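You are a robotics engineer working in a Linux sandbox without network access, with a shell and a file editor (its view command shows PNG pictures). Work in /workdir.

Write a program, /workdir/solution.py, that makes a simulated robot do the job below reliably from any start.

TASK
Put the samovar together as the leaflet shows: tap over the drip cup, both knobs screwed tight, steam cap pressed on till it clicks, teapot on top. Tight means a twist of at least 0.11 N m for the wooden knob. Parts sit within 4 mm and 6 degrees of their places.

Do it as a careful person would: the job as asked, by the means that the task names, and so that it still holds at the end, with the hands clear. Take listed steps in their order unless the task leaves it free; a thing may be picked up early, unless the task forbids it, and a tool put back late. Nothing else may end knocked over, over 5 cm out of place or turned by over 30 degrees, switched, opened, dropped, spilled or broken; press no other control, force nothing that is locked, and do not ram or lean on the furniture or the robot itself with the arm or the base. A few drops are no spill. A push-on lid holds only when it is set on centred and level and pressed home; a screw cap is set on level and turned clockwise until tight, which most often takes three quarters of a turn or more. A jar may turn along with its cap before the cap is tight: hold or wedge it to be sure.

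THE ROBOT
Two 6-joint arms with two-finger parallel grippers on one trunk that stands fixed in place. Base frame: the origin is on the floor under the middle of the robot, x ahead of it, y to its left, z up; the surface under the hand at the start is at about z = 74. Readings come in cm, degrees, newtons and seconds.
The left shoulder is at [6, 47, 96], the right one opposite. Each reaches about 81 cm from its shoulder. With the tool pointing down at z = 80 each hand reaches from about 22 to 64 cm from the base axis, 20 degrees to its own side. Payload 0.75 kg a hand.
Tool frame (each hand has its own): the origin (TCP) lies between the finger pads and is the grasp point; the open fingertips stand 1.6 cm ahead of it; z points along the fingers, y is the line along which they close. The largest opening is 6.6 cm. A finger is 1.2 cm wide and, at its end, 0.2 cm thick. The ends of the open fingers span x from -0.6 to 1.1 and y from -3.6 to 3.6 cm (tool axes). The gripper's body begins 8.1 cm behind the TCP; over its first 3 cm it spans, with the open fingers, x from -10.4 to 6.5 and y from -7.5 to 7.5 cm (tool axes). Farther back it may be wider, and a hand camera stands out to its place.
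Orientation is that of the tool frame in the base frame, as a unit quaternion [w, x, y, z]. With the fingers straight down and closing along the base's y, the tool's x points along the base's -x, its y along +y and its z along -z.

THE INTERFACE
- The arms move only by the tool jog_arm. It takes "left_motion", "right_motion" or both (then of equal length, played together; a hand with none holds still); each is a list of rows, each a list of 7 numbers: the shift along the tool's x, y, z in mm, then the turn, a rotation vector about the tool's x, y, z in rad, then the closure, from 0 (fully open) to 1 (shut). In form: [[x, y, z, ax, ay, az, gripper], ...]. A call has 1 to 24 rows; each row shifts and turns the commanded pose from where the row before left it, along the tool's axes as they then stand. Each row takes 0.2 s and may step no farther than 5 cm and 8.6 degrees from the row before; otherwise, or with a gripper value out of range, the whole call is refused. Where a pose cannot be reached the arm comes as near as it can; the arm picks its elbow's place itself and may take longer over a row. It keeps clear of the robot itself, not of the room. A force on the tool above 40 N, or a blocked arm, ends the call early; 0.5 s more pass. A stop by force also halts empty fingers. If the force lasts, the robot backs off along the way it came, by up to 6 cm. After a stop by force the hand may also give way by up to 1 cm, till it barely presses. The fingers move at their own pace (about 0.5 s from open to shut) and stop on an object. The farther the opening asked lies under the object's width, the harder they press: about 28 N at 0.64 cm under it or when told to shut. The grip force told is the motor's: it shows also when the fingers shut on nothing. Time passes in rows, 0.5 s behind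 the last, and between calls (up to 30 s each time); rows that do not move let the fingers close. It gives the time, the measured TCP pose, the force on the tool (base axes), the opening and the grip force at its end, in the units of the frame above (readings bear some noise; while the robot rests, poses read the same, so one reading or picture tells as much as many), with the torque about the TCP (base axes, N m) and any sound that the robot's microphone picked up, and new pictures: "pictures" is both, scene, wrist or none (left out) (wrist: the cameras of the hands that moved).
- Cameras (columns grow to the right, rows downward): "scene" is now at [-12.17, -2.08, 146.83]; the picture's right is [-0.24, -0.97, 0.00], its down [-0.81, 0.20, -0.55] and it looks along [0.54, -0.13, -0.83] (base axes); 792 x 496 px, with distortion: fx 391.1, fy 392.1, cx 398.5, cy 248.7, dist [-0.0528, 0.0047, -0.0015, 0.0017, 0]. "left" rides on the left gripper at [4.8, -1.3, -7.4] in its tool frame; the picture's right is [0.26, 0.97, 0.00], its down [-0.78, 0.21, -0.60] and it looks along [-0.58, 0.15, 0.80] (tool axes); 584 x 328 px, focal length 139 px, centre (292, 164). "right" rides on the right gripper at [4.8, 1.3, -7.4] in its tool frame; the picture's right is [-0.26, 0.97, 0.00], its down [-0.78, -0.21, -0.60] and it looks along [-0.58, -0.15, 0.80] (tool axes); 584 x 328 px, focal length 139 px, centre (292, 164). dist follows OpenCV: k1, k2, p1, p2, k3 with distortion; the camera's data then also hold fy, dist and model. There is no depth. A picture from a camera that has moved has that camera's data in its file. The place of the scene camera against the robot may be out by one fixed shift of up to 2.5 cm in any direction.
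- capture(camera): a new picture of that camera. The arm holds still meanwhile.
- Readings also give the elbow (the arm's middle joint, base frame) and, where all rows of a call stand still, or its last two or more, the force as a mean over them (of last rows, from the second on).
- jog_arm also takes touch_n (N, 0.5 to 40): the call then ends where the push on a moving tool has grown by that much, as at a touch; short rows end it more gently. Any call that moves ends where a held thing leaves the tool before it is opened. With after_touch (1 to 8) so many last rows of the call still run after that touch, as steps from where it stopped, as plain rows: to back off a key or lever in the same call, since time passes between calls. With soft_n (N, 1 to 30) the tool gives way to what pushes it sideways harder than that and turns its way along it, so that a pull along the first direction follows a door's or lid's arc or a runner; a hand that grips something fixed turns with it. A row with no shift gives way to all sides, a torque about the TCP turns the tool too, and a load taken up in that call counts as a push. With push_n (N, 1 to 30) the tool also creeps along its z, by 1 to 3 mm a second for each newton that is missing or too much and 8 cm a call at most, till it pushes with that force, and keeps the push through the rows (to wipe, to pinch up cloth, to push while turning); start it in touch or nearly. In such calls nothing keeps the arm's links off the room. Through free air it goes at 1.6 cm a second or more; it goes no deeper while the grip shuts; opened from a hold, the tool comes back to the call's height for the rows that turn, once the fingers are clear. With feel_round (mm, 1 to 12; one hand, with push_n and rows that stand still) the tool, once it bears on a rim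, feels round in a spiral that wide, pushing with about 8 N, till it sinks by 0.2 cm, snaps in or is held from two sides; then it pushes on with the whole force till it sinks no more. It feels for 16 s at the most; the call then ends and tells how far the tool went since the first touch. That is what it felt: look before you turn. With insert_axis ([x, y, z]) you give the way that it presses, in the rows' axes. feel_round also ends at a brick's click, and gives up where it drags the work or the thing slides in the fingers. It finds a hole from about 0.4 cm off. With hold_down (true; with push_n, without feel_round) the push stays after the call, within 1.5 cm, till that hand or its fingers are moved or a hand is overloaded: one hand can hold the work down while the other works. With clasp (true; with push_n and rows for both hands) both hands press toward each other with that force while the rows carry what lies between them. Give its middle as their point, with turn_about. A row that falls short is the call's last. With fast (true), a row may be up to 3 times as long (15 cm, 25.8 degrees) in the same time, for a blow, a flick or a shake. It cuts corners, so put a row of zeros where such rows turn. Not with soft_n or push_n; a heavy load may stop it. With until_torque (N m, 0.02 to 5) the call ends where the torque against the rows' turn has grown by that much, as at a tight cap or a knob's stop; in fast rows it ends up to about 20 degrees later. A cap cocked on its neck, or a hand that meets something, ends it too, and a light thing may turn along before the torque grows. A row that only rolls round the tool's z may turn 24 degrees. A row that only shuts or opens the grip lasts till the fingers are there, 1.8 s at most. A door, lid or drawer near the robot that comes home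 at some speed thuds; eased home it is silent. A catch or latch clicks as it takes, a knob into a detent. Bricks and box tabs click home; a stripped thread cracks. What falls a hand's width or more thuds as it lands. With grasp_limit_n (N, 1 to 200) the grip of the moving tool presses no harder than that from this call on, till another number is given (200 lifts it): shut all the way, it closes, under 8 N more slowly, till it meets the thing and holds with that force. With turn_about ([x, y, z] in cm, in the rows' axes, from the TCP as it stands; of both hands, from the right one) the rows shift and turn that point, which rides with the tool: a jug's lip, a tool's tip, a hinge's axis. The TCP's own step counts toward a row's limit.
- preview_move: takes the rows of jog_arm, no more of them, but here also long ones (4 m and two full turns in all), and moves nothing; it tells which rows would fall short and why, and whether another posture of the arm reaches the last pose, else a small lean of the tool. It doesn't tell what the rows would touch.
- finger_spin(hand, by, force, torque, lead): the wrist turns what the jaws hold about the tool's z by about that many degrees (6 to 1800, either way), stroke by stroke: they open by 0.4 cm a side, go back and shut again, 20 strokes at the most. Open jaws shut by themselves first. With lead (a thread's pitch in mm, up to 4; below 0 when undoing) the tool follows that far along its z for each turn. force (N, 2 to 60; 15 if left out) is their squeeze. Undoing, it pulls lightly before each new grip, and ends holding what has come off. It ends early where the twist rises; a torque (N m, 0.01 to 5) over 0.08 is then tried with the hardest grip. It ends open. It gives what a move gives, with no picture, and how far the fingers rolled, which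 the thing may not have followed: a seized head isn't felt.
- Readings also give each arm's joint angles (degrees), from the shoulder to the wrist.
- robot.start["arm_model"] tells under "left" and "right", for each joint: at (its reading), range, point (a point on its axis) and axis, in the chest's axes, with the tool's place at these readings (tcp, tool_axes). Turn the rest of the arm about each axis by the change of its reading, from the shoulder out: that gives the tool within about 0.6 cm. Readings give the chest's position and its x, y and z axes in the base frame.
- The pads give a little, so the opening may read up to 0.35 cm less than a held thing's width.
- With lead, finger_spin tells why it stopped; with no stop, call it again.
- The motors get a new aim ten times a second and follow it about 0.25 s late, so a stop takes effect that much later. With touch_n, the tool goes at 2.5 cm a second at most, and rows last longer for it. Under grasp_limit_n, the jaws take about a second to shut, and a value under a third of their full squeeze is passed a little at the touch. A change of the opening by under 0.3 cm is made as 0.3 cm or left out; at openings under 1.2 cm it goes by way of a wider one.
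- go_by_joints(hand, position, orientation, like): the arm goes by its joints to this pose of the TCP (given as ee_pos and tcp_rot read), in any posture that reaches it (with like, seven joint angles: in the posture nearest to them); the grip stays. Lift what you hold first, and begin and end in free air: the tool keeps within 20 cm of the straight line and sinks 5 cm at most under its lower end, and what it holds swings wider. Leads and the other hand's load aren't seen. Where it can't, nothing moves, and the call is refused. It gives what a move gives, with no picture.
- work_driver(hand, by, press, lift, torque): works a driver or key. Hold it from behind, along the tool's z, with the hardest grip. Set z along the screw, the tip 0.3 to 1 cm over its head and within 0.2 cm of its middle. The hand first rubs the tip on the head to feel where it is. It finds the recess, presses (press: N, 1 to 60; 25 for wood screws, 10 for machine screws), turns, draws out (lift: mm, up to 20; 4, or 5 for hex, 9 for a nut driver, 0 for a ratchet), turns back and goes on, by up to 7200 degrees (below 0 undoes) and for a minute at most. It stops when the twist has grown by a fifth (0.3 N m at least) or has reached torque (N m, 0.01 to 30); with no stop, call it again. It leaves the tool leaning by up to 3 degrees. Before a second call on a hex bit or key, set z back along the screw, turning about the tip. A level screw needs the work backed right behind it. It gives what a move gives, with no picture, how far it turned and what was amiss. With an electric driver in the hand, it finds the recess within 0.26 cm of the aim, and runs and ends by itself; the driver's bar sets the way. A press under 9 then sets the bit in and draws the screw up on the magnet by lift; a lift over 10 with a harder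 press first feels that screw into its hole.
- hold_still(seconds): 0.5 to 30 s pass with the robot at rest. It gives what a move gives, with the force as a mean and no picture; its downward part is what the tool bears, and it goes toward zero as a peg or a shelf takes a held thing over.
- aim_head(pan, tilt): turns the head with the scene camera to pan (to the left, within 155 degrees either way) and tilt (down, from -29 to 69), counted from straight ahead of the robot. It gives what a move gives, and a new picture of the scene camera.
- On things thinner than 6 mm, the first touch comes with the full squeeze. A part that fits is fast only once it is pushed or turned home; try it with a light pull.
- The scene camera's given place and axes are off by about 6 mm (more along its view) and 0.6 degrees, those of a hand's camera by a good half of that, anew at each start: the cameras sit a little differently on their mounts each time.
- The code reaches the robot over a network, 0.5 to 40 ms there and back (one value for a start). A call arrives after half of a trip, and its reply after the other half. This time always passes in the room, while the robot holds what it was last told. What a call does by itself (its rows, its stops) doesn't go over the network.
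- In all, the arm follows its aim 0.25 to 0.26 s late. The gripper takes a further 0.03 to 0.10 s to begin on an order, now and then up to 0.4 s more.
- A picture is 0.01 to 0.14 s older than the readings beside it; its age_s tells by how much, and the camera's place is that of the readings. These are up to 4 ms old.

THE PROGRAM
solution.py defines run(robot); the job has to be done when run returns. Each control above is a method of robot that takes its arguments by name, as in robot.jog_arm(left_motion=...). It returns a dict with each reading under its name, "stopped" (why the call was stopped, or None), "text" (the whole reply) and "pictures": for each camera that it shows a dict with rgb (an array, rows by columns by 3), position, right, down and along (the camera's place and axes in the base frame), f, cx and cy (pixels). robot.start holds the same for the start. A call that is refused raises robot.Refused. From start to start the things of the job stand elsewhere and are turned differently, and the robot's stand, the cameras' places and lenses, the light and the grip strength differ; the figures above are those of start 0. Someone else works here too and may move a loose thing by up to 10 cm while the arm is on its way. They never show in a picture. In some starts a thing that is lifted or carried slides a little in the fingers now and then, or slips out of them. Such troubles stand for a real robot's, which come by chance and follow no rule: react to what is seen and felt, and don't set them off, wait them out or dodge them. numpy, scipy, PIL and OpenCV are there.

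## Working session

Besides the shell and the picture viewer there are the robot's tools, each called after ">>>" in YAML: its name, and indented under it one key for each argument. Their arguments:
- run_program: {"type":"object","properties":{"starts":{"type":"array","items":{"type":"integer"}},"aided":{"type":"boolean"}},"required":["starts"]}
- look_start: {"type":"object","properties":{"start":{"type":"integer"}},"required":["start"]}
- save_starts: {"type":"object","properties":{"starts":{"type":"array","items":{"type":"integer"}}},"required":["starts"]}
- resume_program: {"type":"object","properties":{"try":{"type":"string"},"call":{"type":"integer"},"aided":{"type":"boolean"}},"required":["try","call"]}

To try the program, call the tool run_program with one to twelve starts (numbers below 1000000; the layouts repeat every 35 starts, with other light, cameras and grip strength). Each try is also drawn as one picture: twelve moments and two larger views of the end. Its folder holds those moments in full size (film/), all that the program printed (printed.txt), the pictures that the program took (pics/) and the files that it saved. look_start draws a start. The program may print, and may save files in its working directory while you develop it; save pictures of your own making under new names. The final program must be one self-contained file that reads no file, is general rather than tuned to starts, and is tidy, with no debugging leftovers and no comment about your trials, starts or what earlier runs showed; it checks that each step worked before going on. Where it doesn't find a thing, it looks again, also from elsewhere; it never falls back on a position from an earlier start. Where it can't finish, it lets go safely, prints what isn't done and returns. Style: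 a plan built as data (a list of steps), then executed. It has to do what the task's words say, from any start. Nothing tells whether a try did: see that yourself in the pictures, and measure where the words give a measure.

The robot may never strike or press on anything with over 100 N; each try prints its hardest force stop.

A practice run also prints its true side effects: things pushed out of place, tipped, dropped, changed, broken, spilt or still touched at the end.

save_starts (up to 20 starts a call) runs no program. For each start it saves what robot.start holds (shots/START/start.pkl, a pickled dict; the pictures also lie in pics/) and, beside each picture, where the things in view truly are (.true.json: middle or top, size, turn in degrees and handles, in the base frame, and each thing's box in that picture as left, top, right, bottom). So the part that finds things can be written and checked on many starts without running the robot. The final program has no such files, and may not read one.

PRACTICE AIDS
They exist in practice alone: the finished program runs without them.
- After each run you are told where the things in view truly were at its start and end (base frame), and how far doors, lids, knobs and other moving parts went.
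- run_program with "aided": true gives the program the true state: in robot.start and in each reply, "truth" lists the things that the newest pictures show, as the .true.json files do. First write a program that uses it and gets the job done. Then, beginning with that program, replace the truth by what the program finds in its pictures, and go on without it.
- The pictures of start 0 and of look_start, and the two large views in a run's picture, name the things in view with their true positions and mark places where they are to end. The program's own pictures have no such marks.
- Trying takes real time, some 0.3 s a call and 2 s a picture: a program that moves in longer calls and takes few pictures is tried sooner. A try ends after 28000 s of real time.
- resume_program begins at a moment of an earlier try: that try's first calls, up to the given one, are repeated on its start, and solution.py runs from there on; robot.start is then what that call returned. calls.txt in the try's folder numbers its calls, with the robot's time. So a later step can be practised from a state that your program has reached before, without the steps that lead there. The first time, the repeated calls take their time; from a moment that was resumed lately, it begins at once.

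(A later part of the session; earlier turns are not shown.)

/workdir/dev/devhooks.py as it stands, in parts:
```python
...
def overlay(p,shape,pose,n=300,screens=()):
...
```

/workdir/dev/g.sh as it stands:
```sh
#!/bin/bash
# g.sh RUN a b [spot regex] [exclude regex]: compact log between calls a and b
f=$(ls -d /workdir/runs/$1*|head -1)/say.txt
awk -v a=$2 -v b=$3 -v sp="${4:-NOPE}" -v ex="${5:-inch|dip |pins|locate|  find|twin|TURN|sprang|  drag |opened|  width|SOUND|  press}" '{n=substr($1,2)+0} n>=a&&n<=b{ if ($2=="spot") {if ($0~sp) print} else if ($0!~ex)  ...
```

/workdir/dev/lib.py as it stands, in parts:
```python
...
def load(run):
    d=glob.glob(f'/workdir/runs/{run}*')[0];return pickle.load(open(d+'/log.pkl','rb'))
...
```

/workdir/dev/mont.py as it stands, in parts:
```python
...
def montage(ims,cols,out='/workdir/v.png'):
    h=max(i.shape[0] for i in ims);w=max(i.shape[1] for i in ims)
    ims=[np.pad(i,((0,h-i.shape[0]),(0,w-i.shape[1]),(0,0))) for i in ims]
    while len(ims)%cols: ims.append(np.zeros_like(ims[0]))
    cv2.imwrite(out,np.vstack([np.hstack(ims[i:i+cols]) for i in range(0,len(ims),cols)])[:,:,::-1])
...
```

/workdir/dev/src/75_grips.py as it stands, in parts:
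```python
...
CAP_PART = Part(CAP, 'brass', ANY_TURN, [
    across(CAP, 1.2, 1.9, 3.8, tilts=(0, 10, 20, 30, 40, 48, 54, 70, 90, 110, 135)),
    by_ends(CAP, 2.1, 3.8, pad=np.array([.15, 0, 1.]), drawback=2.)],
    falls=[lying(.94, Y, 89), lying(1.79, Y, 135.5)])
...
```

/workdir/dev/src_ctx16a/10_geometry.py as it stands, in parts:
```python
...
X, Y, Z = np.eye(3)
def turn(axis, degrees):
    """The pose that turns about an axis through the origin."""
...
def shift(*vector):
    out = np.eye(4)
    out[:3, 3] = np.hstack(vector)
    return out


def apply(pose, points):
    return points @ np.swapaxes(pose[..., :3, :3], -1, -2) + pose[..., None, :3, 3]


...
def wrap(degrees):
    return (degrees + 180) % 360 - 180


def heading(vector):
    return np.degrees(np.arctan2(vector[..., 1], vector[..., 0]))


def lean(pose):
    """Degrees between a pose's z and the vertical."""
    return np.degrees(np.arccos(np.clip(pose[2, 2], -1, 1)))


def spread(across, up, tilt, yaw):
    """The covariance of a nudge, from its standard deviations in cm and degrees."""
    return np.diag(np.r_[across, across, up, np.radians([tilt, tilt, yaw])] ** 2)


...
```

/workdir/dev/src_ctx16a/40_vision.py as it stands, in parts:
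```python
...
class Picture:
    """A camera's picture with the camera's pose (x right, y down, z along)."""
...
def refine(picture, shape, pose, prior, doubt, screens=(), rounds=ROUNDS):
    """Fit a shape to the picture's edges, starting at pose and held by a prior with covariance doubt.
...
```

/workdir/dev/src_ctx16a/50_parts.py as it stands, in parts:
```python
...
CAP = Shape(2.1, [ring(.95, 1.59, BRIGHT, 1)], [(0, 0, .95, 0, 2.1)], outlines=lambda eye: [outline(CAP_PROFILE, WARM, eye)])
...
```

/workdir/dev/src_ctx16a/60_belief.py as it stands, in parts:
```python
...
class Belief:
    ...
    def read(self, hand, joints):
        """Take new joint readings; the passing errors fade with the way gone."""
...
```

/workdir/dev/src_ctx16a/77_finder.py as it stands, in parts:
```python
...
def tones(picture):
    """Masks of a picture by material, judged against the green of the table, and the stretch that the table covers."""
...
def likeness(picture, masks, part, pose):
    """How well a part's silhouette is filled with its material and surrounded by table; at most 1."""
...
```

```bash
cd /workdir/dev; ./g.sh 052 916 1180 'steam cap' 'inch|dip |pins|twin|TURN|sprang|  drag |opened|SOUND|  press|    turn|settle|safe way' | cut -c1-190 | head -90
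```

```text
[916] resumed 916 steam cap 0.1609241491160191
[916] STEP steam cap t 1491.0
[920] find steam cap
[920] locate 0.93 0.50 [56.7 22.14 74.]
[920] locate 0.91 0.50 [56.98 23.21 74.9]
[920] locate 0.93 0.59 [56.89 21.67 75.76]
[920] spot steam cap ok d14 sh0.61 n50/50 sur0.2 [-0.01 0.01 -0.11] [0. 0.1 0.] tf [-1.02 0.41 -0.72] yaw 81 tilt 93
[920] TROUBLE no way leads the steam cap to its seat
[921] STEP steam cap t 1501.7
[921] LEG steam cap left cost 10.8 False [57. 22. 76.] -> [51. 37. 75.] yaw -87 lean 89 tilt 46
[924] spot steam cap ok d13 sh0.62 n50/50 sur0.1 [-0.01 0.05 -0.02] [0. 0. 0.1] tf [-1.07 0.29 -0.81] yaw 81 tilt 93
[926] spot steam cap ok d10 sh0.49 n48/48 sur0.4 [0.03 0.02 0.1] [0.1 -0.1 0.2] tf [-1.08 0.29 -0.93] yaw 81 tilt 93
[931] pick steam cap left miss [0.02 -0.09 0.01 -0. -0. 0.01] [-24.28 57.72 54.46 -3.26 67.59 -116.2] T c [56.9, 22.0, 74.9] tilt 93 yaw -5.0 be [1.05 -0.29 0.84]
[933] width 1.77
[936] spot steam cap BAD d8 sh0.30 n21/22 sur0.2 [0.05 0.05 -0.01] [0.2 0.3 1.] tf [-0.95 -0.01 -0.64] yaw 96 tilt 97
[936] spot steam cap BAD d8 sh0.50 n21/22 sur1.4 [0.11 -0.1 0.38] [2.4 0.4 1.] tf [-1.01 0.15 -1.03] yaw 96 tilt 97
[936] spot steam cap BAD d8 sh0.49 n21/22 sur0.7 [0.02 0.05 0.18] [1.4 -0.2 -0.6] tf [-0.92 -0. -0.82] yaw 97 tilt 97
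[936] spot steam cap BAD d9 sh0.58 n22/22 sur0.5 [-0. 0.09 -0.45] [-1. 0. 0.3] tf [-0.89 -0.04 -0.2] yaw 97 tilt 97
[936] in hand [0.15 -0.01 -0.04 0.24 0.41 -0.5] T c [56.9, 22.1, 77.8] tilt 97 yaw 10.0 be [0.89 -0.05 0.65]
[940] spot steam cap BAD d8 sh0.28 n22/22 sur0.3 [-0.06 -0.04 -0.01] [-0.2 0.5 0.8] tf [0.77 -0.58 0.71] yaw -11 tilt 143
[940] spot steam cap BAD d7 sh0.45 n21/22 sur1.5 [-0.11 0.63 0.24] [-2.8 0.7 1.4] tf [0.82 -1.25 0.46] yaw -37 tilt 143
[940] spot steam cap BAD d8 sh0.36 n22/22 sur0.1 [-0.03 -0.03 -0.08] [0. 0.3 0.5] tf [0.74 -0.59 0.78] yaw -9 tilt 143
[940] spot steam cap BAD d9 sh0.47 n25/22 sur2.4 [-0.01 -1.03 0.46] [0.6 0.1 0.1] tf [0.71 0.41 0.24] yaw 66 tilt 143
[942] spot steam cap BAD d8 sh0.32 n22/22 sur0.4 [-0.07 -0.01 -0.04] [-0.4 0.5 0.8] tf [0.76 -0.57 0.72] yaw -18 tilt 143
[942] spot steam cap BAD d7 sh0.52 n20/22 sur2.0 [-0.13 0.71 0.22] [-3.2 0.5 1.1] tf [0.82 -1.29 0.46] yaw -39 tilt 143
[942] spot steam cap BAD d8 sh0.40 n21/22 sur0.5 [-0.01 -0.07 0.24] [-0.3 -0.1 -0.1] tf [0.7 -0.51 0.45] yaw -35 tilt 143
[942] spot steam cap BAD d9 sh0.47 n25/22 sur2.2 [-0. -0.98 0.48] [-0.2 0.3 0.6] tf [0.69 0.4 0.2] yaw -18 tilt 143
[946] down [0.16 -0.04 0.26 -0.2 -0.76 -0.18]
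[950] spot steam cap ok d11 sh0.52 n50/50 sur0.9 [-0. -0.45 0.01] [-0. -0. 0.7] tf [0.8 -0.18 0.81] yaw -58 tilt 137
[950] placed steam cap [0.06 -0.48 0.01 -0.01 -0. 0.66] T c [51.8, 35.9, 75.0] tilt 137 yaw -143.0 be [-0.82 0.22 -0.82]
[950] LEG steam cap left cost 3.6 True [52. 37. 75.] -> [45. 13. 93.] yaw -112 lean 0 tilt 54
[957] spot steam cap BAD d14 sh0.42 n57/56 sur2.1 [-0.07 0.41 0.18] [0.1 0. 0.3] tf [0.89 -0.63 0.64] yaw -58 tilt 137
[957] spot steam cap BAD d14 sh0.43 n58/56 sur0.3 [-0.18 0.47 0.08] [-0.1 -0.1 5.1] tf [1. -0.69 0.74] yaw -66 tilt 137
[957] spot steam cap ok d14 sh0.42 n57/56 sur2.1 [-0.07 0.41 0.18] [0.1 0. 0.3] tf [0.89 -0.63 0.64] yaw -58 tilt 137
[959] spot steam cap BAD d12 sh0.45 n50/51 sur3.0 [-0. 0.11 0.25] [-0. -0.1 0.5] tf [0.89 -0.54 0.55] yaw -62 tilt 137
[959] spot steam cap BAD d12 sh0.48 n51/51 sur0.0 [-0.14 0.45 -0.01] [0. 0. 0.7] tf [1.02 -0.88 0.81] yaw -58 tilt 137
[959] spot steam cap ok d12 sh0.45 n50/51 sur3.0 [-0. 0.11 0.25] [-0. -0.1 0.5] tf [0.89 -0.54 0.55] yaw -62 tilt 137
[960] pick steam cap left miss [-0.06 0.04 -0.02 -0. -0. 0.] [-25.29 52.44 72.4 27.51 76.69 -131.3] T c [51.8, 35.9, 75.0] tilt 137 yaw -143.0 be [-0.91 0.46 -0.79]
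[962] width 1.8
[965] spot steam cap BAD d11 sh0.39 n20/22 sur0.1 [0.03 -0.04 -0.03] [0.4 0. 0.1] tf [0.79 -0.44 0.81] yaw -65 tilt 137
[965] spot steam cap BAD d10 sh0.52 n22/22 sur0.7 [-0.02 -0.44 0.17] [1.6 0.1 1.2] tf [0.84 -0.04 0.61] yaw 130 tilt 137
[965] spot steam cap BAD d11 sh0.29 n38/38 sur0.4 [0.04 -0.01 -0.1] [-0.3 -0. 0.3] tf [0.78 -0.47 0.88] yaw -60 tilt 137
[965] spot steam cap BAD d10 sh0.41 n37/38 sur0.7 [-0.07 -0.06 0.07] [-2.5 -0.2 1.3] tf [0.89 -0.43 0.72] yaw -59 tilt 137
[965] in hand [-0.04 0.02 0.04 -0.21 0.04 -0.49] T c [51.8, 35.9, 78.0] tilt 137 yaw -142.0 be [-0.82 0.48 -0.78]
[968] spot steam cap BAD d11 sh0.33 n23/22 sur0.5 [0.08 0.15 -0.09] [-0.6 0.1 0.] tf [0.77 -0.34 1.71] yaw -57 tilt 134
[968] spot steam cap BAD d11 sh0.36 n24/22 sur0.3 [0.11 0.17 -0.19] [0.8 -1. 0.] tf [0.72 -0.38 1.84] yaw -57 tilt 134
[968] spot steam cap BAD d10 sh0.40 n35/38 sur0.5 [0.01 0.06 0.26] [0.6 0.8 0.] tf [0.82 -0.27 1.39] yaw -57 tilt 134
[968] spot steam cap ok d11 sh0.58 n45/38 sur1.6 [0.03 0.13 -0.38] [-4.9 1.2 0.] tf [0.8 -0.34 2.03] yaw -57 tilt 134
[970] spot steam cap BAD d11 sh0.22 n27/27 sur1.9 [-0.06 -0.17 -0.11] [0.4 -0.4 0.] tf [0.85 -0.33 2.09] yaw -54 tilt 138
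[970] spot steam cap BAD d12 sh0.37 n27/27 sur1.8 [-0.28 -0.74 -0.61] [-1.6 0.3 -0.] tf [1.07 0.23 2.59] yaw -54 tilt 138
[970] spot steam cap BAD d11 sh0.54 n45/43 sur0.3 [-0.03 -0.05 -0.09] [-1.3 -0.2 0.] tf [0.82 -0.46 2.08] yaw -54 tilt 138
[970] spot steam cap BAD d11 sh0.54 n43/43 sur0.3 [0.01 -0.04 -0.09] [-1.2 -0.8 -0.] tf [0.78 -0.46 2.08] yaw -54 tilt 138
[979] poke [0. 0.] False [0.08 -0.15 0.65 -0.49 0.71 0.33] T c [45.6, 11.9, 94.6] tilt 138 yaw -166.0 be [-0.72 0.48 -1.97]
[979] sunk 0.20
[989] poke [0. 0.] False [0.12 -0.06 0.65 -0.49 0.69 0.3] T c [45.7, 12.0, 94.6] tilt 138 yaw -166.0 be [-0.78 0.47 -1.97]
[989] sunk 0.20
[998] poke [0.27 0.] False [0.3 -0.08 0.66 -0.21 0.88 -0.01] T c [45.8, 12.0, 94.6] tilt 138 yaw -167.0 be [-0.71 0.46 -1.96]
[998] sunk 0.19
[1000] spot steam cap BAD d11 sh0.21 n25/27 sur2.2 [-0.08 -0.18 -0.05] [0.3 -0.3 0.] tf [0.76 -0.41 1.77] yaw -54 tilt 139
[1000] spot steam cap BAD d10 sh0.29 n23/27 sur0.4 [-0.04 -0.18 0.34] [-1. 0.5 -0.] tf [0.73 -0.41 1.42] yaw -54 tilt 139
[1000] spot steam cap BAD d11 sh0.52 n42/43 sur0.4 [0.01 -0.08 -0.15] [-0.5 -0.2 -0.] tf [0.67 -0.5 1.91] yaw -54 tilt 139
[1000] spot steam cap BAD d11 sh0.54 n42/43 sur0.3 [0. -0.11 -0.14] [-1.4 -0.1 -0.] tf [0.68 -0.48 1.9] yaw -54 tilt 139
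[1008] poke [-0.27 0.] False [-0.26 -0.04 0.82 -0.61 0.5 0.17] T c [45.2, 11.9, 94.6] tilt 138 yaw -167.0 be [-0.67 0.6 -1.8]
[1008] sunk 0.03
[1019] poke [0.14 0.23] False [0.36 0.05 0.81 -1.03 0.69 0.48] T c [45.8, 12.0, 94.6] tilt 138 yaw -166.0 be [-0.65 0.57 -1.81]
[1019] sunk 0.04
[1032] poke [-0.14 -0.23] True [-0.45 -0.55 0.1 0.06 0.9 -0.73] T c [45.0, 11.4, 93.9] tilt 139 yaw -167.0 be [-0.64 0.59 -1.84]
[1032] sunk 0.75
[1032] down [-0.45 -0.55 0.1 0.06 0.9 -0.73]
[1036] spot steam cap BAD d15 sh0.11 n49/49 sur0.0 [-0.04 0.01 0.] [-0. -0. -0.] tf [0.37 -0.96 1.84] yaw -54 tilt 140
[1051] TROUBLE the steam cap does not click
[1055] spot steam cap BAD d78 sh0.33 n32/28 sur1.3 [0.11 0.22 0.06] [-0.2 0.1 0.2] tf [0.19 -1.28 1.79] yaw -55 tilt 140
[1055] STEP steam cap t 1680.4
[1055] LEG steam cap left cost 3.2 True [45. 13. 93.] -> [46. 13. 93.] yaw -111 lean 0 tilt 0
[1059] spot steam cap BAD d16 sh0.13 n39/49 sur0.4 [0.12 -0.08 -0.01] [-0. 0.2 -0.] tf [0.16 -0.92 1.87] yaw -54 tilt 140
[1059] spot steam cap BAD d15 sh0.30 n50/49 sur4.3 [1.76 -0.94 0.62] [2.9 5.8 -0.] tf [-1.48 -0.05 1.23] yaw -54 tilt 140
[1061] spot steam cap BAD d13 sh0.18 n42/51 sur5.0 [-0.33 -0.38 0.06] [0.6 -0.7 -0.2] tf [0.61 -0.61 1.8] yaw -54 tilt 140
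[1061] spot steam cap BAD d11 sh0.30 n49/51 sur5.4 [1.91 -0.67 1.01] [7.9 5.3 -0.1] tf [-1.64 -0.31 0.85] yaw -54 tilt 140
[1062] pick steam cap left miss [-0. -0.11 0.07 -0. -0. 0.] [-40.01 35.85 58.01 -3.1 86.2 133.79] T c [44.9, 11.5, 93.8] tilt 138 yaw -159.0 be [-0.17 0.79 -1.84]
[1064] width 1.02
[1064] TROUBLE the fingers missed the steam cap
[1066] STEP steam cap t 1704.3
[1069] find steam cap
[1069] locate -1.00 0.00 None
[1069] locate -1.00 0.00 None
[1069] locate -1.00 0.00 None
[1072] find steam cap
[1072] locate -1.00 0.00 None
[1072] locate -1.00 0.00 None
[1072] locate -1.00 0.00 None
```

```bash
cd /workdir/dev; cat src/88_approach.py
```

```text
# ---------------------------------------------------------------- approach

POKES = np.array([(0, 0)] * 2 + [turn(Z, angle)[:2, 0] * .27 for angle in (0, 180, 60, 240, 120, 300)]
                 + [turn(Z, angle)[:2, 0] * .48 for angle in range(30, 390, 60)])
THREAD, PITCH = .6, .1  # cm that a knob goes down while it is screwed on, and in one turn
TIPPING = 1.7  # N on the tap that begin to tip the urn
UNSEEN = .28  # the share of its marks under which the urn is taken to be tipped
SUNK = .11  # cm by which a knob on its stud lies lower than on the stud's tip


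class Approach:
    """A held part on its way down into a seat that is depth deep, at a place in the frame of what it goes onto."""

    def __init__(self, rig, hand, name, onto, place, depth):
        self.rig, self.belief, self.arm = rig, rig.belief, rig.arms[hand]
        self.name, self.onto, self.place, self.depth = name, onto, place, depth
        self.gives_way = bool(onto) and STEPS[name].finish == 'drop'
        self.run_up = 1.2 if self.gives_way else .5

    @property
    def goal(self):
        return self.belief.pose(self.onto) @ self.place

    @property
    def height(self):
        return self.belief.pose(self.name)[2, 3] - self.goal[2, 3]

    def tool(self, height, aside=(0, 0)):
        """The tool's pose that has the part so high over its goal."""
        return shift(aside, height) @ self.goal @ inv(self.belief.offsets[self.name])

    def settle(self, tool, across, up):
        self.arm.settle(tool, self.belief.offsets[self.name][:3, 3], across, up)
        say('  settled', between(self.goal, self.belief.pose(self.name)) * [1, 1, 1, 57, 57, 57], true_gap(self.rig, self.name))  #dev

    def watch(self, creep):
        """Look, and insist that a place on the table is still free, or else that part and foot are where they are believed."""
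        shows = self.rig.watch(self.arm.hand, self.name, creep)
        if not self.onto:
            if gaps_to(self.name, self.goal[None], self.rig.things([self.name]))[0] < .5:
                raise Trouble(f'the place for the {self.name} is taken')
        elif not shows:
            raise Trouble(f'the {self.name} does not hang as it was taken')
        elif self.rig.foot_astray():
            raise Trouble('the foot has moved')

    def hover(self):
        self.arm.glide(self.tool(self.depth + self.run_up + .5))
        self.watch(.03)

    def aim(self, aside=(0, 0), across=.07):
        """Come to where a dip leads to the seat's mouth, or so far aside from it."""
        start = self.arm.before_dip(self.tool(self.depth - .12, aside), self.run_up + .12)
        self.arm.glide(start)
        self.settle(start, across, .2)

    def poke(self, aside, deep=.5):
        """Let the part down till it is so deep inside the seat, or on its rim. False: it pushed a seat that gives way."""
        self.aim(aside)
        free = self.arm.dip(self.height - self.depth + deep, TIPPING if self.gives_way else 6.)
        say('  poke', aside, free, between(self.goal, self.belief.pose(self.name)) * [1, 1, 1, 57, 57, 57], true_gap(self.rig, self.name))  #dev
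        return free or not self.gives_way

    def find_mouth(self):
        """Poke round about, short of the seat's bottom, till the part sinks past the rim; returns how far aside that was."""
        deep, steady = min(.5, self.depth - .24), True
        for count, aside in enumerate(POKES):
            if count % 3 == 0 or not steady:
                self.hover()
            steady = self.poke(aside, deep)
            say(f'  sunk {self.depth - self.height:.2f}')  #dev
            if not steady:
                self.belief.loosen(self.onto, spread(.08, .02, .2, 2))
            elif self.depth - self.height > .66 * deep:
                return aside
        raise Trouble(f'the {self.name} does not go in')

    def upset(self):
        """Whether the seat has gone down under the part, so that what bears it no longer shows where it stood."""
        share = self.rig.spot(self.rig.picture(self.arm.hand), self.onto, PARTS[self.onto].shape)
        say('  upset?', share, true_gap(self.rig, self.onto))  #dev
        return share is not None and share < UNSEEN

    def insert(self):
        """Lower the part till it is nearly home; a ledge on the way is taken as a second mouth."""
        for _ in range(3):
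            aside = self.find_mouth()
            for _ in range(int(2.5 * self.depth)):
                if self.height > .85:
                    self.arm.glide(self.tool(max(self.height - .7, .7 if self.gives_way else .5), aside), free=False)
            if self.gives_way and self.upset():
                self.arm.glide(self.tool(self.depth + self.run_up, aside), pace=.15, free=False)
                self.belief.loosen(self.onto, spread(.15, .02, .2, 6))
                self.belief.loosen(self.name, self.rig.play(self.name, .3, 3))
            elif self.height < 1:
                return
            else:
                self.depth = self.height
        raise Trouble(f'the {self.name} sticks')

    def set_down(self, height, centred):
        """Bring the part to so high over its goal; where its seat will not centre it, the arm has to."""
        if self.depth:
            self.insert()
        else:
            self.hover()
            self.aim(across=.3)
        if self.onto and PARTS[self.name].shape.radius > SMALL:
            self.watch(.03)
            if lean(inv(self.goal) @ self.belief.pose(self.name)) > 6 or self.height > 1.2:
                raise Trouble(f'the {self.name} has caught on its seat')
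        if centred:
            self.settle(self.tool(height), .07, .1)
        else:
            self.arm.dip(self.height - height, resistance=3)

    def hooked(self):
        """Whether the lid comes along when the knob is lifted a little; if so, both are set down again."""
        lid, down = self.belief.pose(self.onto), self.arm.tool
        self.arm.glide(raised(down, .9), free=False)
        picture = self.rig.picture(self.arm.hand)
        lifted = refine(picture, LID, raised(lid, .2), lid, spread(.2, .4, 3, 2), self.rig.things([self.onto]))[0]
        say('  hooked?', ((lifted - lid) @ self.place)[2, 3], self.arm.tool[2, 3] - down[2, 3], true_gap(self.rig, self.onto))  #dev
        if ((lifted - lid) @ self.place)[2, 3] < .35:
            return False
        self.arm.glide(raised(down, -.1), free=False)
        return True

    def catch_thread(self):
        """Set a knob on its stud. It is on if it sinks deeper than it did beside the hole, or if it holds the lid."""
        self.hover()
        sideways, outward = unit(self.arm.tool[:2, 1]), self.goal[:2, 3] - self.belief.pose(self.onto)[:2, 3]
        self.poke(np.copysign(.6, sideways @ outward) * sideways)
        self.belief.gauge(self.name, self.onto, self.belief.pose(self.name)[:3, 3], Z, self.depth - self.height, .02)
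        on_tip = self.arm.joints
        for aside in POKES:
            if self.hooked():
                return
            self.hover()
            self.poke(aside)
            say(f'  sunk {self.belief.tool(self.arm.hand, on_tip)[0][2, 3] - self.arm.tool[2, 3]:.2f}')  #dev
            if self.belief.tool(self.arm.hand, on_tip)[0][2, 3] - self.arm.tool[2, 3] > SUNK:
                return
        raise Trouble(f'the {self.name} does not find its stud')
```

```bash
cd /workdir/dev; grep "twin" /workdir/runs/052*/say.txt | head -20; cat views.py; python3 views.py 052 "920:steam cap" "924:steam cap" "926:steam cap" "950:steam cap" "957:steam cap" "959:steam cap"
```

```text
[920]     twin steam cap 14.962768882183195
[924]     twin steam cap 20.75058460959172
[926]     twin steam cap 25.04772364016359
[950]     twin steam cap 31.157227454219054
[957]     twin steam cap 18.35142037205372
[959]     twin steam cap 24.423387538624088
# views.py RUN call[:name] ... : raw picture (call) or overlay (call:name)
exec(open('lib.py').read())
L,V=load(sys.argv[1]);ims=[]
for a in sys.argv[2:]:
    i,_,n=a.partition(':');i=int(i)
    vs=[v for v in V if v[0]==i and (not n or v[1].startswith(n) or v[1].endswith(n))]
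    r=L[i-1][2];h=vs[0][2].split()[0] if vs else list(r['pictures'])[0]
    if not n:
        im=r['pictures'][h]['rgb'];im=np.clip(255*(im/255.)**.75,0,255).astype(np.uint8);ims+=[cv2.resize(im[:300,0:300],(300,300)),im[:300,284:584]] if h!='scene' else [im[100:400,100:400],im[100:400,400:700]];continue
    _,name,camera,cp,pose,others,good,share=vs[-1];p=Picture(r['pictures'][h],cp)
    if h!='scene':
        M=mounts(V,0);mask(p,cp@inv(M[h]),r[h+'_width'])
    im=overlay(p,PARTS[name].shape,pose,300,[(PARTS[n].shape,g) for n,g in others]);cv2.putText(im,f'{i} {name} {share:.2f}',(2,12),0,.45,(255,255,255));ims.append(im)
montage(ims,4)Traceback (most recent call last):
  File "/workdir/dev/views.py", line 12, in <module>
    M=mounts(V,0);mask(p,cp@inv(M[h]),r[h+'_width'])
                                ~^^^
KeyError: 'left'
```

View /workdir/v.png

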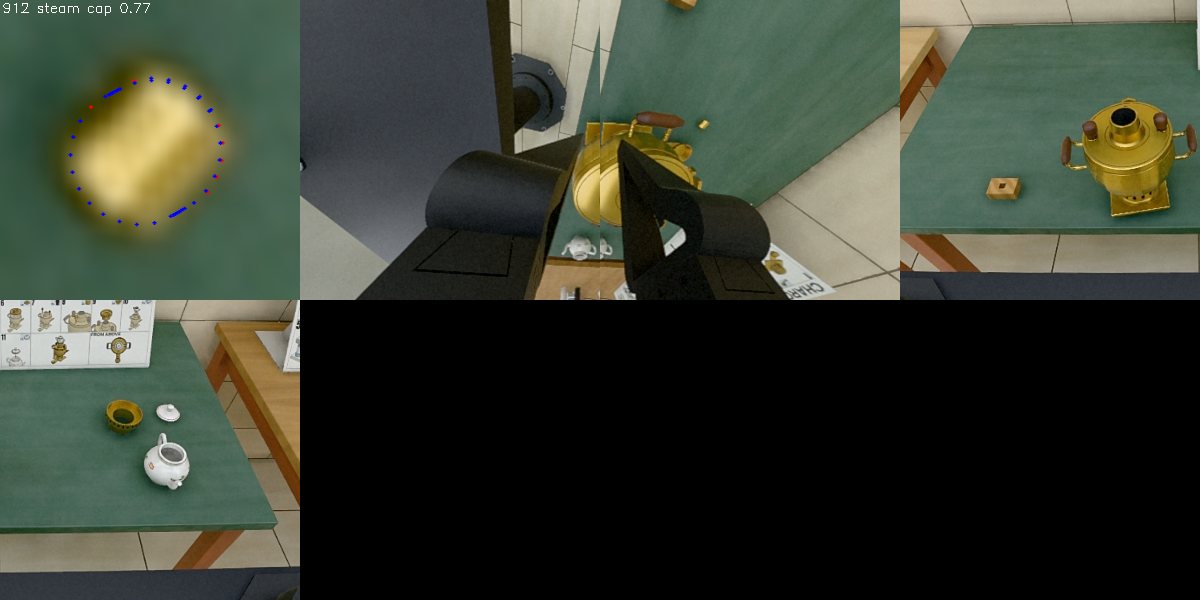

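```bash
cd /workdir/dev; sed -i "s/    if h!='scene':$/    if h in mounts(V,0):/" views.py; python3 views.py 052 "920:steam cap" "924:steam cap" "926:steam cap" "936:steam cap" "950:steam cap" "957:steam cap" "959:steam cap" "965:steam cap"
```

```text
(no output)
```

View /workdir/v.png

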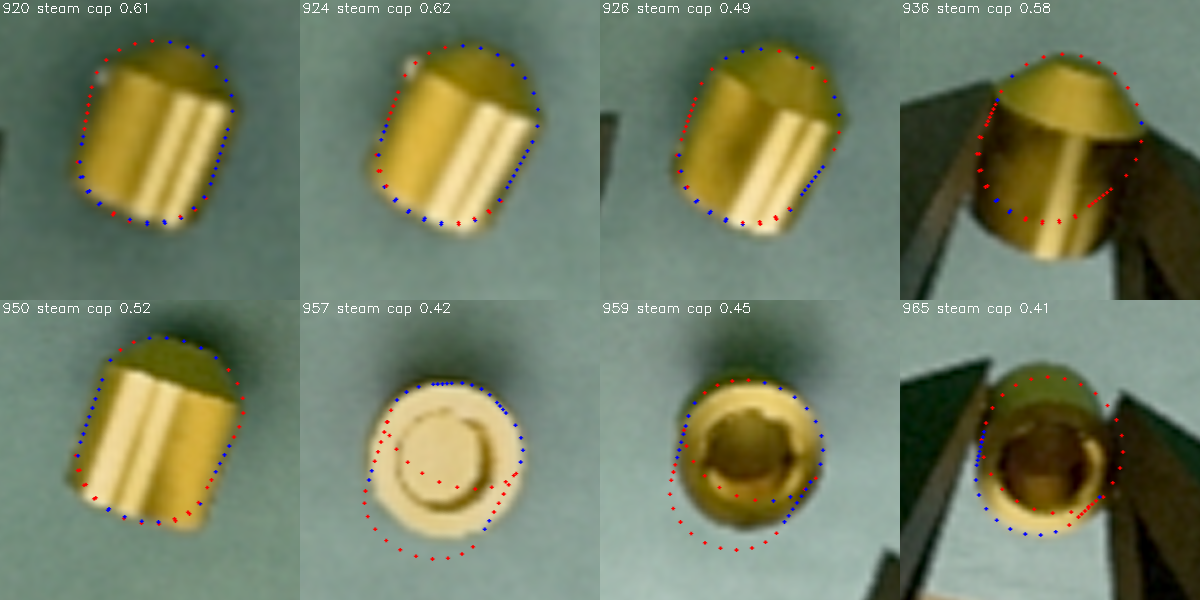

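```bash
cd /workdir/dev; cat src/30_marks.py; sed -n '1,120p' src/40_vision.py; grep -n "def tpose" -A14 devhooks.py
```

```text
# ---------------------------------------------------------------- marks
# A mark is a run of points on a part's edge. Each row holds a point, the edge's direction, the way
# outward across it, the side from which it shows, and the tint in which the inside exceeds the outside.

BRIGHT, DARK, WARM, COOL, BROWN, EITHER, LINE, GLINT = range(8)
TINTS = np.array([[.4, .4, .2], [-.2, -.6, -.2], [.9, -.4, -.5], [-.9, .4, .5], [.5, -1, 0],
                  [.4, .4, .2], [.4, .4, .2], [-.3, -.3, -.4]])


def mark(points, along, outward, facing, tint):
    columns = [np.broadcast_to(column, points.shape) for column in (points, along, outward, facing)]
    return np.hstack(columns + [np.full((len(points), 1), tint)])


def ring(radius, z, tint, side=0, at=(0, 0)):
    """A level circle, seen all round (side 0) or only on its near (1) or far (-1) side."""
    angles = np.linspace(0, 2 * np.pi, int(16 + 10 * radius), endpoint=False)
    out = np.c_[np.cos(angles), np.sin(angles), 0 * angles]
    return mark(out * radius + [*at, z], np.cross(Z, out), out, side * out if side else Z, tint)


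def line(start, end, outward, tint, facing=(0, 0, 0), pitch=.4):
    start, end = np.array(start, float), np.array(end, float)
    count = int(np.ceil(norm(end - start) / pitch)) + 1
    points = np.linspace(start, end, count + 2)[1:-1]
    return mark(points, unit(end - start), np.array(outward, float), np.array(facing, float), tint)


def outline(profile, tint, eye, frame=np.eye(4), ends=True):
    """The outline of a body turned from (radius, z) points, rising, about the z of frame."""
    eye = apply(inv(frame), eye[None])[0]
    rows, faces = [np.zeros((0, 13))], [(0, -1)]
    for (r0, z0), (r1, z1) in zip(profile, profile[1:]):
        flare = (r1 - r0) / (z1 - z0)
        faces.append((1, -flare))
        cosine = (r0 + flare * (eye[2] - z0)) / max(np.hypot(*eye[:2]), 1e-6)
        if abs(cosine) < .97:
            for angle in np.arctan2(eye[1], eye[0]) + np.array([1, -1]) * np.arccos(cosine):
                out = np.array([np.cos(angle), np.sin(angle), 0])
                rows.append(line(out * r0 + Z * z0, out * r1 + Z * z1, out - flare * Z, tint, pitch=.2 + r0 / 12))
    faces.append((0, 1))
    for (radius, z), below, above in list(zip(profile, faces, faces[1:]))[slice(None) if ends else slice(1, -1)]:
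        if below[0] * above[1] > below[1] * above[0]:
            edge = ring(radius, z, tint)
            normals = [unit(edge[:, 6:9] * out + Z * up) for out, up in (below, above)]
            shown = [((eye - edge[:, :3]) * normal).sum(1) > 0 for normal in normals]
            edge[:, 6:9], edge[:, 9:12] = normals[0] + normals[1], 0
            rows.append(edge[shown[0] != shown[1]])
    rows = np.vstack(rows)
    rows[:, :12] = (rows[:, :12].reshape(-1, 3) @ frame[:3, :3].T).reshape(-1, 12)
    rows[:, :3] += frame[:3, 3]
    return rows


def rod(start, end, radius, tint, eye):
    """The two flanks of a round rod."""
    start, end = np.array(start, float), np.array(end, float)
    side = unit(np.cross(end - start, eye - start))
    return np.vstack([line(start + radius * out, end + radius * out, out, tint) for out in (side, -side)])


def hidden(points, eye, drums):
    """Which points lie behind or in upright drums (x, y, radius, bottom, top) as seen from eye."""
    out = np.zeros(len(points), bool)
    ray = eye - points
    rise = np.where(abs(ray[:, 2]) < 1e-6, 1e-6, ray[:, 2])
    flat = np.maximum((ray[:, :2] ** 2).sum(1), 1e-9)
    for x, y, radius, bottom, top in drums:
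        cuts = (np.array([[bottom], [top]]) - points[:, 2]) / rise
        first, last = np.maximum(cuts.min(0), 0), np.minimum(cuts.max(0), 1)
        offset = points[:, :2] - (x, y)
        nearest = np.clip(-(offset * ray[:, :2]).sum(1) / flat, first, np.maximum(first, last))
        out |= (first < last) & (norm(offset + nearest[:, None] * ray[:, :2], axis=1) < radius)
    return out
# ---------------------------------------------------------------- vision

ROUNDS = ((5, 1.5), (3, 1.), (2, .7), (1.5, .7), (1.5, .7))  # pixels of reach and blur in each round of a fit


class Picture:
    """A camera's picture with the camera's pose (x right, y down, z along)."""

    def __init__(self, data, pose=None):
        self.rgb = np.asarray(data['rgb'], np.float32)
        self.focal = np.array([data['f'], data.get('fy', data['f'])])
        self.centre = np.array([data['cx'], data['cy']], float)
        self.dist = np.array(data.get('dist', np.zeros(5)), float)
        if pose is None:
            pose = np.eye(4)
            pose[:3, :3] = Rotation.from_matrix(np.c_[data['right'], data['down'], data['along']]).as_matrix()
            pose[:3, 3] = data['position']
        self.pose = pose
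        self.free = np.ones(self.rgb.shape[:2], np.uint8)
        self.blurred, self.camera = {}, None

    def project(self, points):
        local = (points - self.pose[:3, 3]) @ self.pose[:3, :3]
        flat = local[..., :2] / np.maximum(local[..., 2:], .05)
        if self.dist.any():
            k1, k2, p1, p2, k3 = self.dist
            x, y = np.moveaxis(np.clip(flat, -2, 2), -1, 0)
            square = x * x + y * y
            gain = 1 + square * (k1 + square * (k2 + square * k3))
            flat = np.stack([x * gain + 2 * p1 * x * y + p2 * (square + 2 * x * x),
                             y * gain + 2 * p2 * x * y + p1 * (square + 2 * y * y)], -1)
        return flat * self.focal + self.centre - .5

    def on_level(self, pixels, z):
        """Where the rays through pixels meet the level z."""
        pixels = np.asarray(pixels, float).reshape(-1, 1, 2)
        flat = cv2.undistortPoints((pixels + .5 - self.centre) / self.focal, np.eye(3), self.dist)[:, 0]
        rays = np.c_[flat, np.ones(len(flat))] @ self.pose[:3, :3].T
        return self.pose[:3, 3] + rays * (z - self.pose[2, 3]) / np.minimum(rays[:, 2:], -1e-3)

    def sees(self, pixels):
        height, width = self.free.shape
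        column, row = np.moveaxis(np.rint(np.clip(pixels, -9, 9999)).astype(int), -1, 0)
        inside = (column > 1) & (column < width - 2) & (row > 1) & (row < height - 2)
        return inside & (self.free[row * inside, column * inside] > 0)

    def colours(self, pixels, blur):
        if blur not in self.blurred:
            self.blurred[blur] = cv2.GaussianBlur(self.rgb, (0, 0), blur)
        grid = pixels.reshape(-1, pixels.shape[-2], 2).astype(np.float32)
        pieces = [cv2.remap(self.blurred[blur], grid[i:i + 30000], None, cv2.INTER_LINEAR,
                            borderMode=cv2.BORDER_REPLICATE) for i in range(0, len(grid), 30000)]
        return np.vstack(pieces).reshape(pixels.shape[:-1] + (3,))

    def response(self, pixels, normals, tints, blur):
        """How strongly the picture shows each mark at pixels (mark, trial, 2)."""
        reach = normals[:, None] * max(blur, .9)
        weights = TINTS[tints][:, None]
        inner, outer = ((self.colours(pixels + sign * reach, blur) * weights).sum(-1) for sign in (-1, 1))
        out = np.where(tints[:, None] == EITHER, abs(inner - outer), inner - outer)
        thin = tints >= LINE
        if thin.any():
            inner, middle, outer = ((self.colours(pixels[thin] + k * reach[thin], blur) * weights[thin]).sum(-1)
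                                    for k in (-1.7, 0, 1.7))
            out[thin] = (inner + outer - 2 * middle - .5 * abs(inner - outer)) * blur * 1.5
        return out


def placed_marks(picture, shape, pose, screens=()):
    """A shape's marks that should show: base points, pixels, outward normals in the picture and tints."""
    eye = apply(inv(pose), picture.pose[None, :3, 3])[0]
    marks = shape.marks(eye)
    marks = marks[((eye - marks[:, :3]) * marks[:, 9:12]).sum(1) >= 0]
    marks = marks[~hidden(marks[:, :3], eye, shape.opaque)]
    points = apply(pose, marks[:, :3])
    pixels = picture.project(points)
    keep = picture.sees(pixels)
    for other, other_pose in screens:
        back = inv(other_pose)
        keep &= ~hidden(apply(back, points), apply(back, picture.pose[None, :3, 3])[0], other.screen)
    marks, points, pixels = marks[keep], points[keep], pixels[keep]
    tangents, outward = (picture.project(points + .02 * marks[:, k:k + 3] @ pose[:3, :3].T) - pixels for k in (3, 6))
    normals = unit(tangents[:, ::-1] * [1, -1])
    normals *= np.where((normals * outward).sum(1) < 0, -1, 1)[:, None]
    return points, pixels, normals, marks[:, 12].astype(int)


def edge_offsets(picture, pixels, normals, tints, reach, blur):
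    """How far along its normal each mark's edge lies, in pixels, and how plain it is (0 to 1)."""
    trials = np.arange(-reach - .5, reach + .6, .5)
    strength = picture.response(pixels[:, None] + normals[:, None] * trials[:, None], normals, tints, blur)
    peak = (strength[:, 1:-1] >= strength[:, :-2]) & (strength[:, 1:-1] > strength[:, 2:])
    merit = np.where(peak, strength[:, 1:-1], 0) * np.exp(-(trials[1:-1] / reach) ** 2)
    best = merit.argmax(1) + 1
    before, top, after = (strength[np.arange(len(best)), best + k] for k in (-1, 0, 1))
    offsets = trials[best] + .25 * np.clip((before - after) / np.minimum(before - 2 * top + after, -1e-6), -2, 2)
    return offsets, np.clip((top - 3) / 9, 0, 1) * (merit.max(1) > 0)


def pixel_slopes(picture, points, normals, origin):
    """How each mark moves along its normal for a nudge of the part about origin."""
    pixels = picture.project(points)
    slopes = np.stack([((picture.project(points + .01 * axis) - pixels) * normals).sum(1) / .01
                       for axis in np.eye(3)], 1)
    return np.hstack([slopes, np.cross(points - origin, slopes)])


def refine(picture, shape, pose, prior, doubt, screens=(), rounds=ROUNDS):
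    """Fit a shape to the picture's edges, starting at pose and held by a prior with covariance doubt.

    Returns the pose, the picture's information about it, the share of marks found and their number.
    """
    stiffness = inv(doubt)
    for reach, blur in rounds:
        points, pixels, normals, tints = placed_marks(picture, shape, pose, screens)
        if len(points) < 8:
            return pose, np.zeros((6, 6)), 0., 0
        offsets, plain = edge_offsets(picture, pixels, normals, tints, reach, blur)
        slopes = pixel_slopes(picture, points, normals, pose[:3, 3])
        pull, step, misses = between(pose, prior), np.zeros(6), offsets * .4
9:def tpose(t):
10-    n=TN[t['name']]
11-    if t['tilt']>45: return shift(t['centre'])@turn(Z,t['yaw'])@turn(Y,t['tilt'])@shift(0,0,-TH[n]/2)
12-    return shift(t['centre'])@turn(Z,t['yaw'])@shift(TOFF.get(n,[0,0,0]))@shift(0,0,-TH[n]/2)
13-def record(rig,control,arguments):
14-    r=rig.reply;LOG.append((control,arguments if control!='jog_arm' else None,{**{k:v for k,v in r.items() if k!='arm_model'},'aims':{h:a.aim for h,a in getattr(rig,'arms',{}).items()}}))
15-    if r['stopped']: say('STOPPED',control,r['stopped'])
16-    for l in r['text'].split('\n'):
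17-        if 'sound' in l or 'hear' in l or 'microphone' in l: say('SOUND',l)
18-def record_shot(rig,shot):
19-    rig.reply={**rig.reply,**shot};record(rig,'capture',None)
20-def true_of(rig,name):
21-    n='knob' if 'knob' in name else name
22-    c=[t for t in rig.reply.get('truth',[]) if TN.get(t['name'])==n]
23-    if c: return min(c,key=lambda t:norm(tpose(t)[:3,3]-rig.belief.pose(name)[:3,3]))
```

```bash
cd /workdir/dev; sed -n '120,140p' src/40_vision.py; cat > capq.py <<'E'
exec(open('lib.py').read())
L,V=load('052');ims=[]
for i in (920,924,926,950,957,959):
    _,name,camera,cp,pose,others,good,share=[v for v in V if v[0]==i and v[1]=='steam cap'][-1]
    r=L[i-1][2];p=Picture(r['pictures']['left'],cp);m=tones(p)
    t=[t for t in r['truth'] if t['name']=='steam cap'][0]
    c=apply(pose,np.array([[0,0,1.05]]))[0]
    print(i,'true',t['tilt'],t['yaw'])
    for rest in CAP_PART.rests+CAP_PART.falls:
        F=[]
        for yaw in range(0,360 if lean(rest)>1 else 1,15):
            s=shift(c[:2],0)@turn(Z,yaw)@shift(-apply(rest,1.05*Z[None])[0,:2],0)@rest
            q,_,sh,seen=refine(p,CAP,s,s,spread(1,.1,1.5,12));F.append((likeness(p,m,CAP_PART,q),sh,heading(q[:3,2]),q))
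        F.sort(key=lambda f:-f[0]-f[1]);print('  ',round(lean(rest)),*[f'({a:.2f} {s:.2f} {y:.0f})' for a,s,y,_ in F[:6]])
        if abs(lean(rest)-t['tilt'])<10:
            f=max([f for f in F if abs(wrap(f[2]-t['yaw']))<25],key=lambda f:f[1]);print('   true fit',f[:3]);ims.append(overlay(p,CAP,f[3],300,[]))
montage(ims,3)
E
python3 capq.py
```

```text
        pull, step, misses = between(pose, prior), np.zeros(6), offsets * .4
        for _ in range(5):
            weights = plain / (1 + (misses / (.3 * reach)) ** 2) ** 2 / (.5 + .1 * reach ** 2)
            information = slopes.T * weights @ slopes
            step = np.linalg.solve(information + stiffness, slopes.T * weights @ offsets + stiffness @ pull)
            misses = offsets - slopes @ step
        pose = nudge(pose, step)
    found = plain * np.exp(-(misses / .8) ** 2)
    return pose, information, found.mean(), len(points)


def best_turn(picture, shape, pose, swing, screens=()):
    """The pose, turned about its own axis by up to swing degrees, whose marks show best, and whether plainly so."""
    def votes_for(turned):
        _, pixels, normals, tints = placed_marks(picture, shape, turned, screens)
        return (np.tanh(picture.response(pixels[:, None], normals, tints, .7) / 15) - .25).sum() if len(pixels) else 0

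    yaws = np.arange(-swing, swing, 1.2)
    votes = np.array([votes_for(turned) for turned in pose @ turn(Z, yaws)])
    best = yaws[votes.argmax()]
    return pose @ turn(Z, best), votes.max() > max(7, votes[abs(wrap(yaws - best)) > 4].max() + 5)
920 true 93 -5.0
   0 (0.89 0.45 -169)
   89 (0.91 0.48 -105) (0.91 0.46 -89) (0.91 0.44 80) (0.90 0.44 -85) (0.90 0.43 -109) (0.91 0.41 93)
   true fit (np.float64(0.7313027221740915), np.float64(0.5492938800214887), np.float64(-7.837239919424163))
   136 (0.92 0.58 92) (0.92 0.56 98) (0.90 0.55 83) (0.91 0.47 106) (0.88 0.43 68) (0.85 0.43 -115)
924 true 93 -5.0
   0 (0.69 0.41 9)
   89 (0.80 0.65 -98) (0.78 0.64 -94) (0.78 0.64 -91) (0.80 0.62 -102) (0.76 0.46 -137) (0.75 0.45 -146)
   true fit (np.float64(0.5655172413793104), np.float64(0.507378220052849), np.float64(-8.295293668444334))
   136 (0.81 0.65 96) (0.81 0.64 93) (0.80 0.61 83) (0.80 0.59 101) (0.75 0.63 -110) (0.75 0.63 -97)
926 true 93 -5.0
   0 (0.78 0.34 -175)
   89 (0.87 0.67 -93) (0.87 0.65 -93) (0.87 0.65 -97) (0.87 0.42 87) (0.87 0.40 83) (0.82 0.44 -138)
   true fit (np.float64(0.6195526588959528), np.float64(0.35654116371141686), np.float64(-0.3246498147858048))
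   136 (0.84 0.59 -112) (0.90 0.51 98) (0.84 0.58 -116) (0.90 0.50 88) (0.90 0.49 101) (0.90 0.47 91)
950 true 137 -143.0
   0 (0.81 0.41 -177)
   89 (0.84 0.53 -86) (0.84 0.52 -86) (0.84 0.50 -78) (0.82 0.49 -79) (0.66 0.62 2) (0.66 0.62 3)
   136 (0.84 0.63 92) (0.83 0.62 94) (0.66 0.46 -73) (0.67 0.43 -81) (0.66 0.42 -71) (0.77 0.25 57)
   true fit (np.float64(0.6016709125531977), np.float64(0.23404063656831728), np.float64(-131.9077586253878))
957 true 137 -143.0
   0 (0.45 0.41 -152)
   89 (0.44 0.54 131) (0.44 0.51 142) (0.43 0.51 77) (0.45 0.48 103) (0.45 0.47 115) (0.44 0.46 92)
   136 (0.48 0.53 123) (0.48 0.52 120) (0.49 0.51 90) (0.48 0.48 83) (0.40 0.51 -178) (0.40 0.51 -172)
   true fit (np.float64(0.41110619538213766), np.float64(0.3934481575888925), np.float64(-153.0576774194003))
959 true 137 -143.0
   0 (0.79 0.36 6)
   89 (0.86 0.46 -79) (0.83 0.48 -88) (0.86 0.41 -65) (0.83 0.44 -53) (0.79 0.42 -103) (0.84 0.36 102)
   136 (0.97 0.62 106) (0.97 0.58 97) (0.95 0.58 113) (0.83 0.42 -111) (0.86 0.39 -133) (0.85 0.39 -123)
   true fit (np.float64(0.863977227094317), np.float64(0.3922986710738341), np.float64(-132.74567526654315))
```

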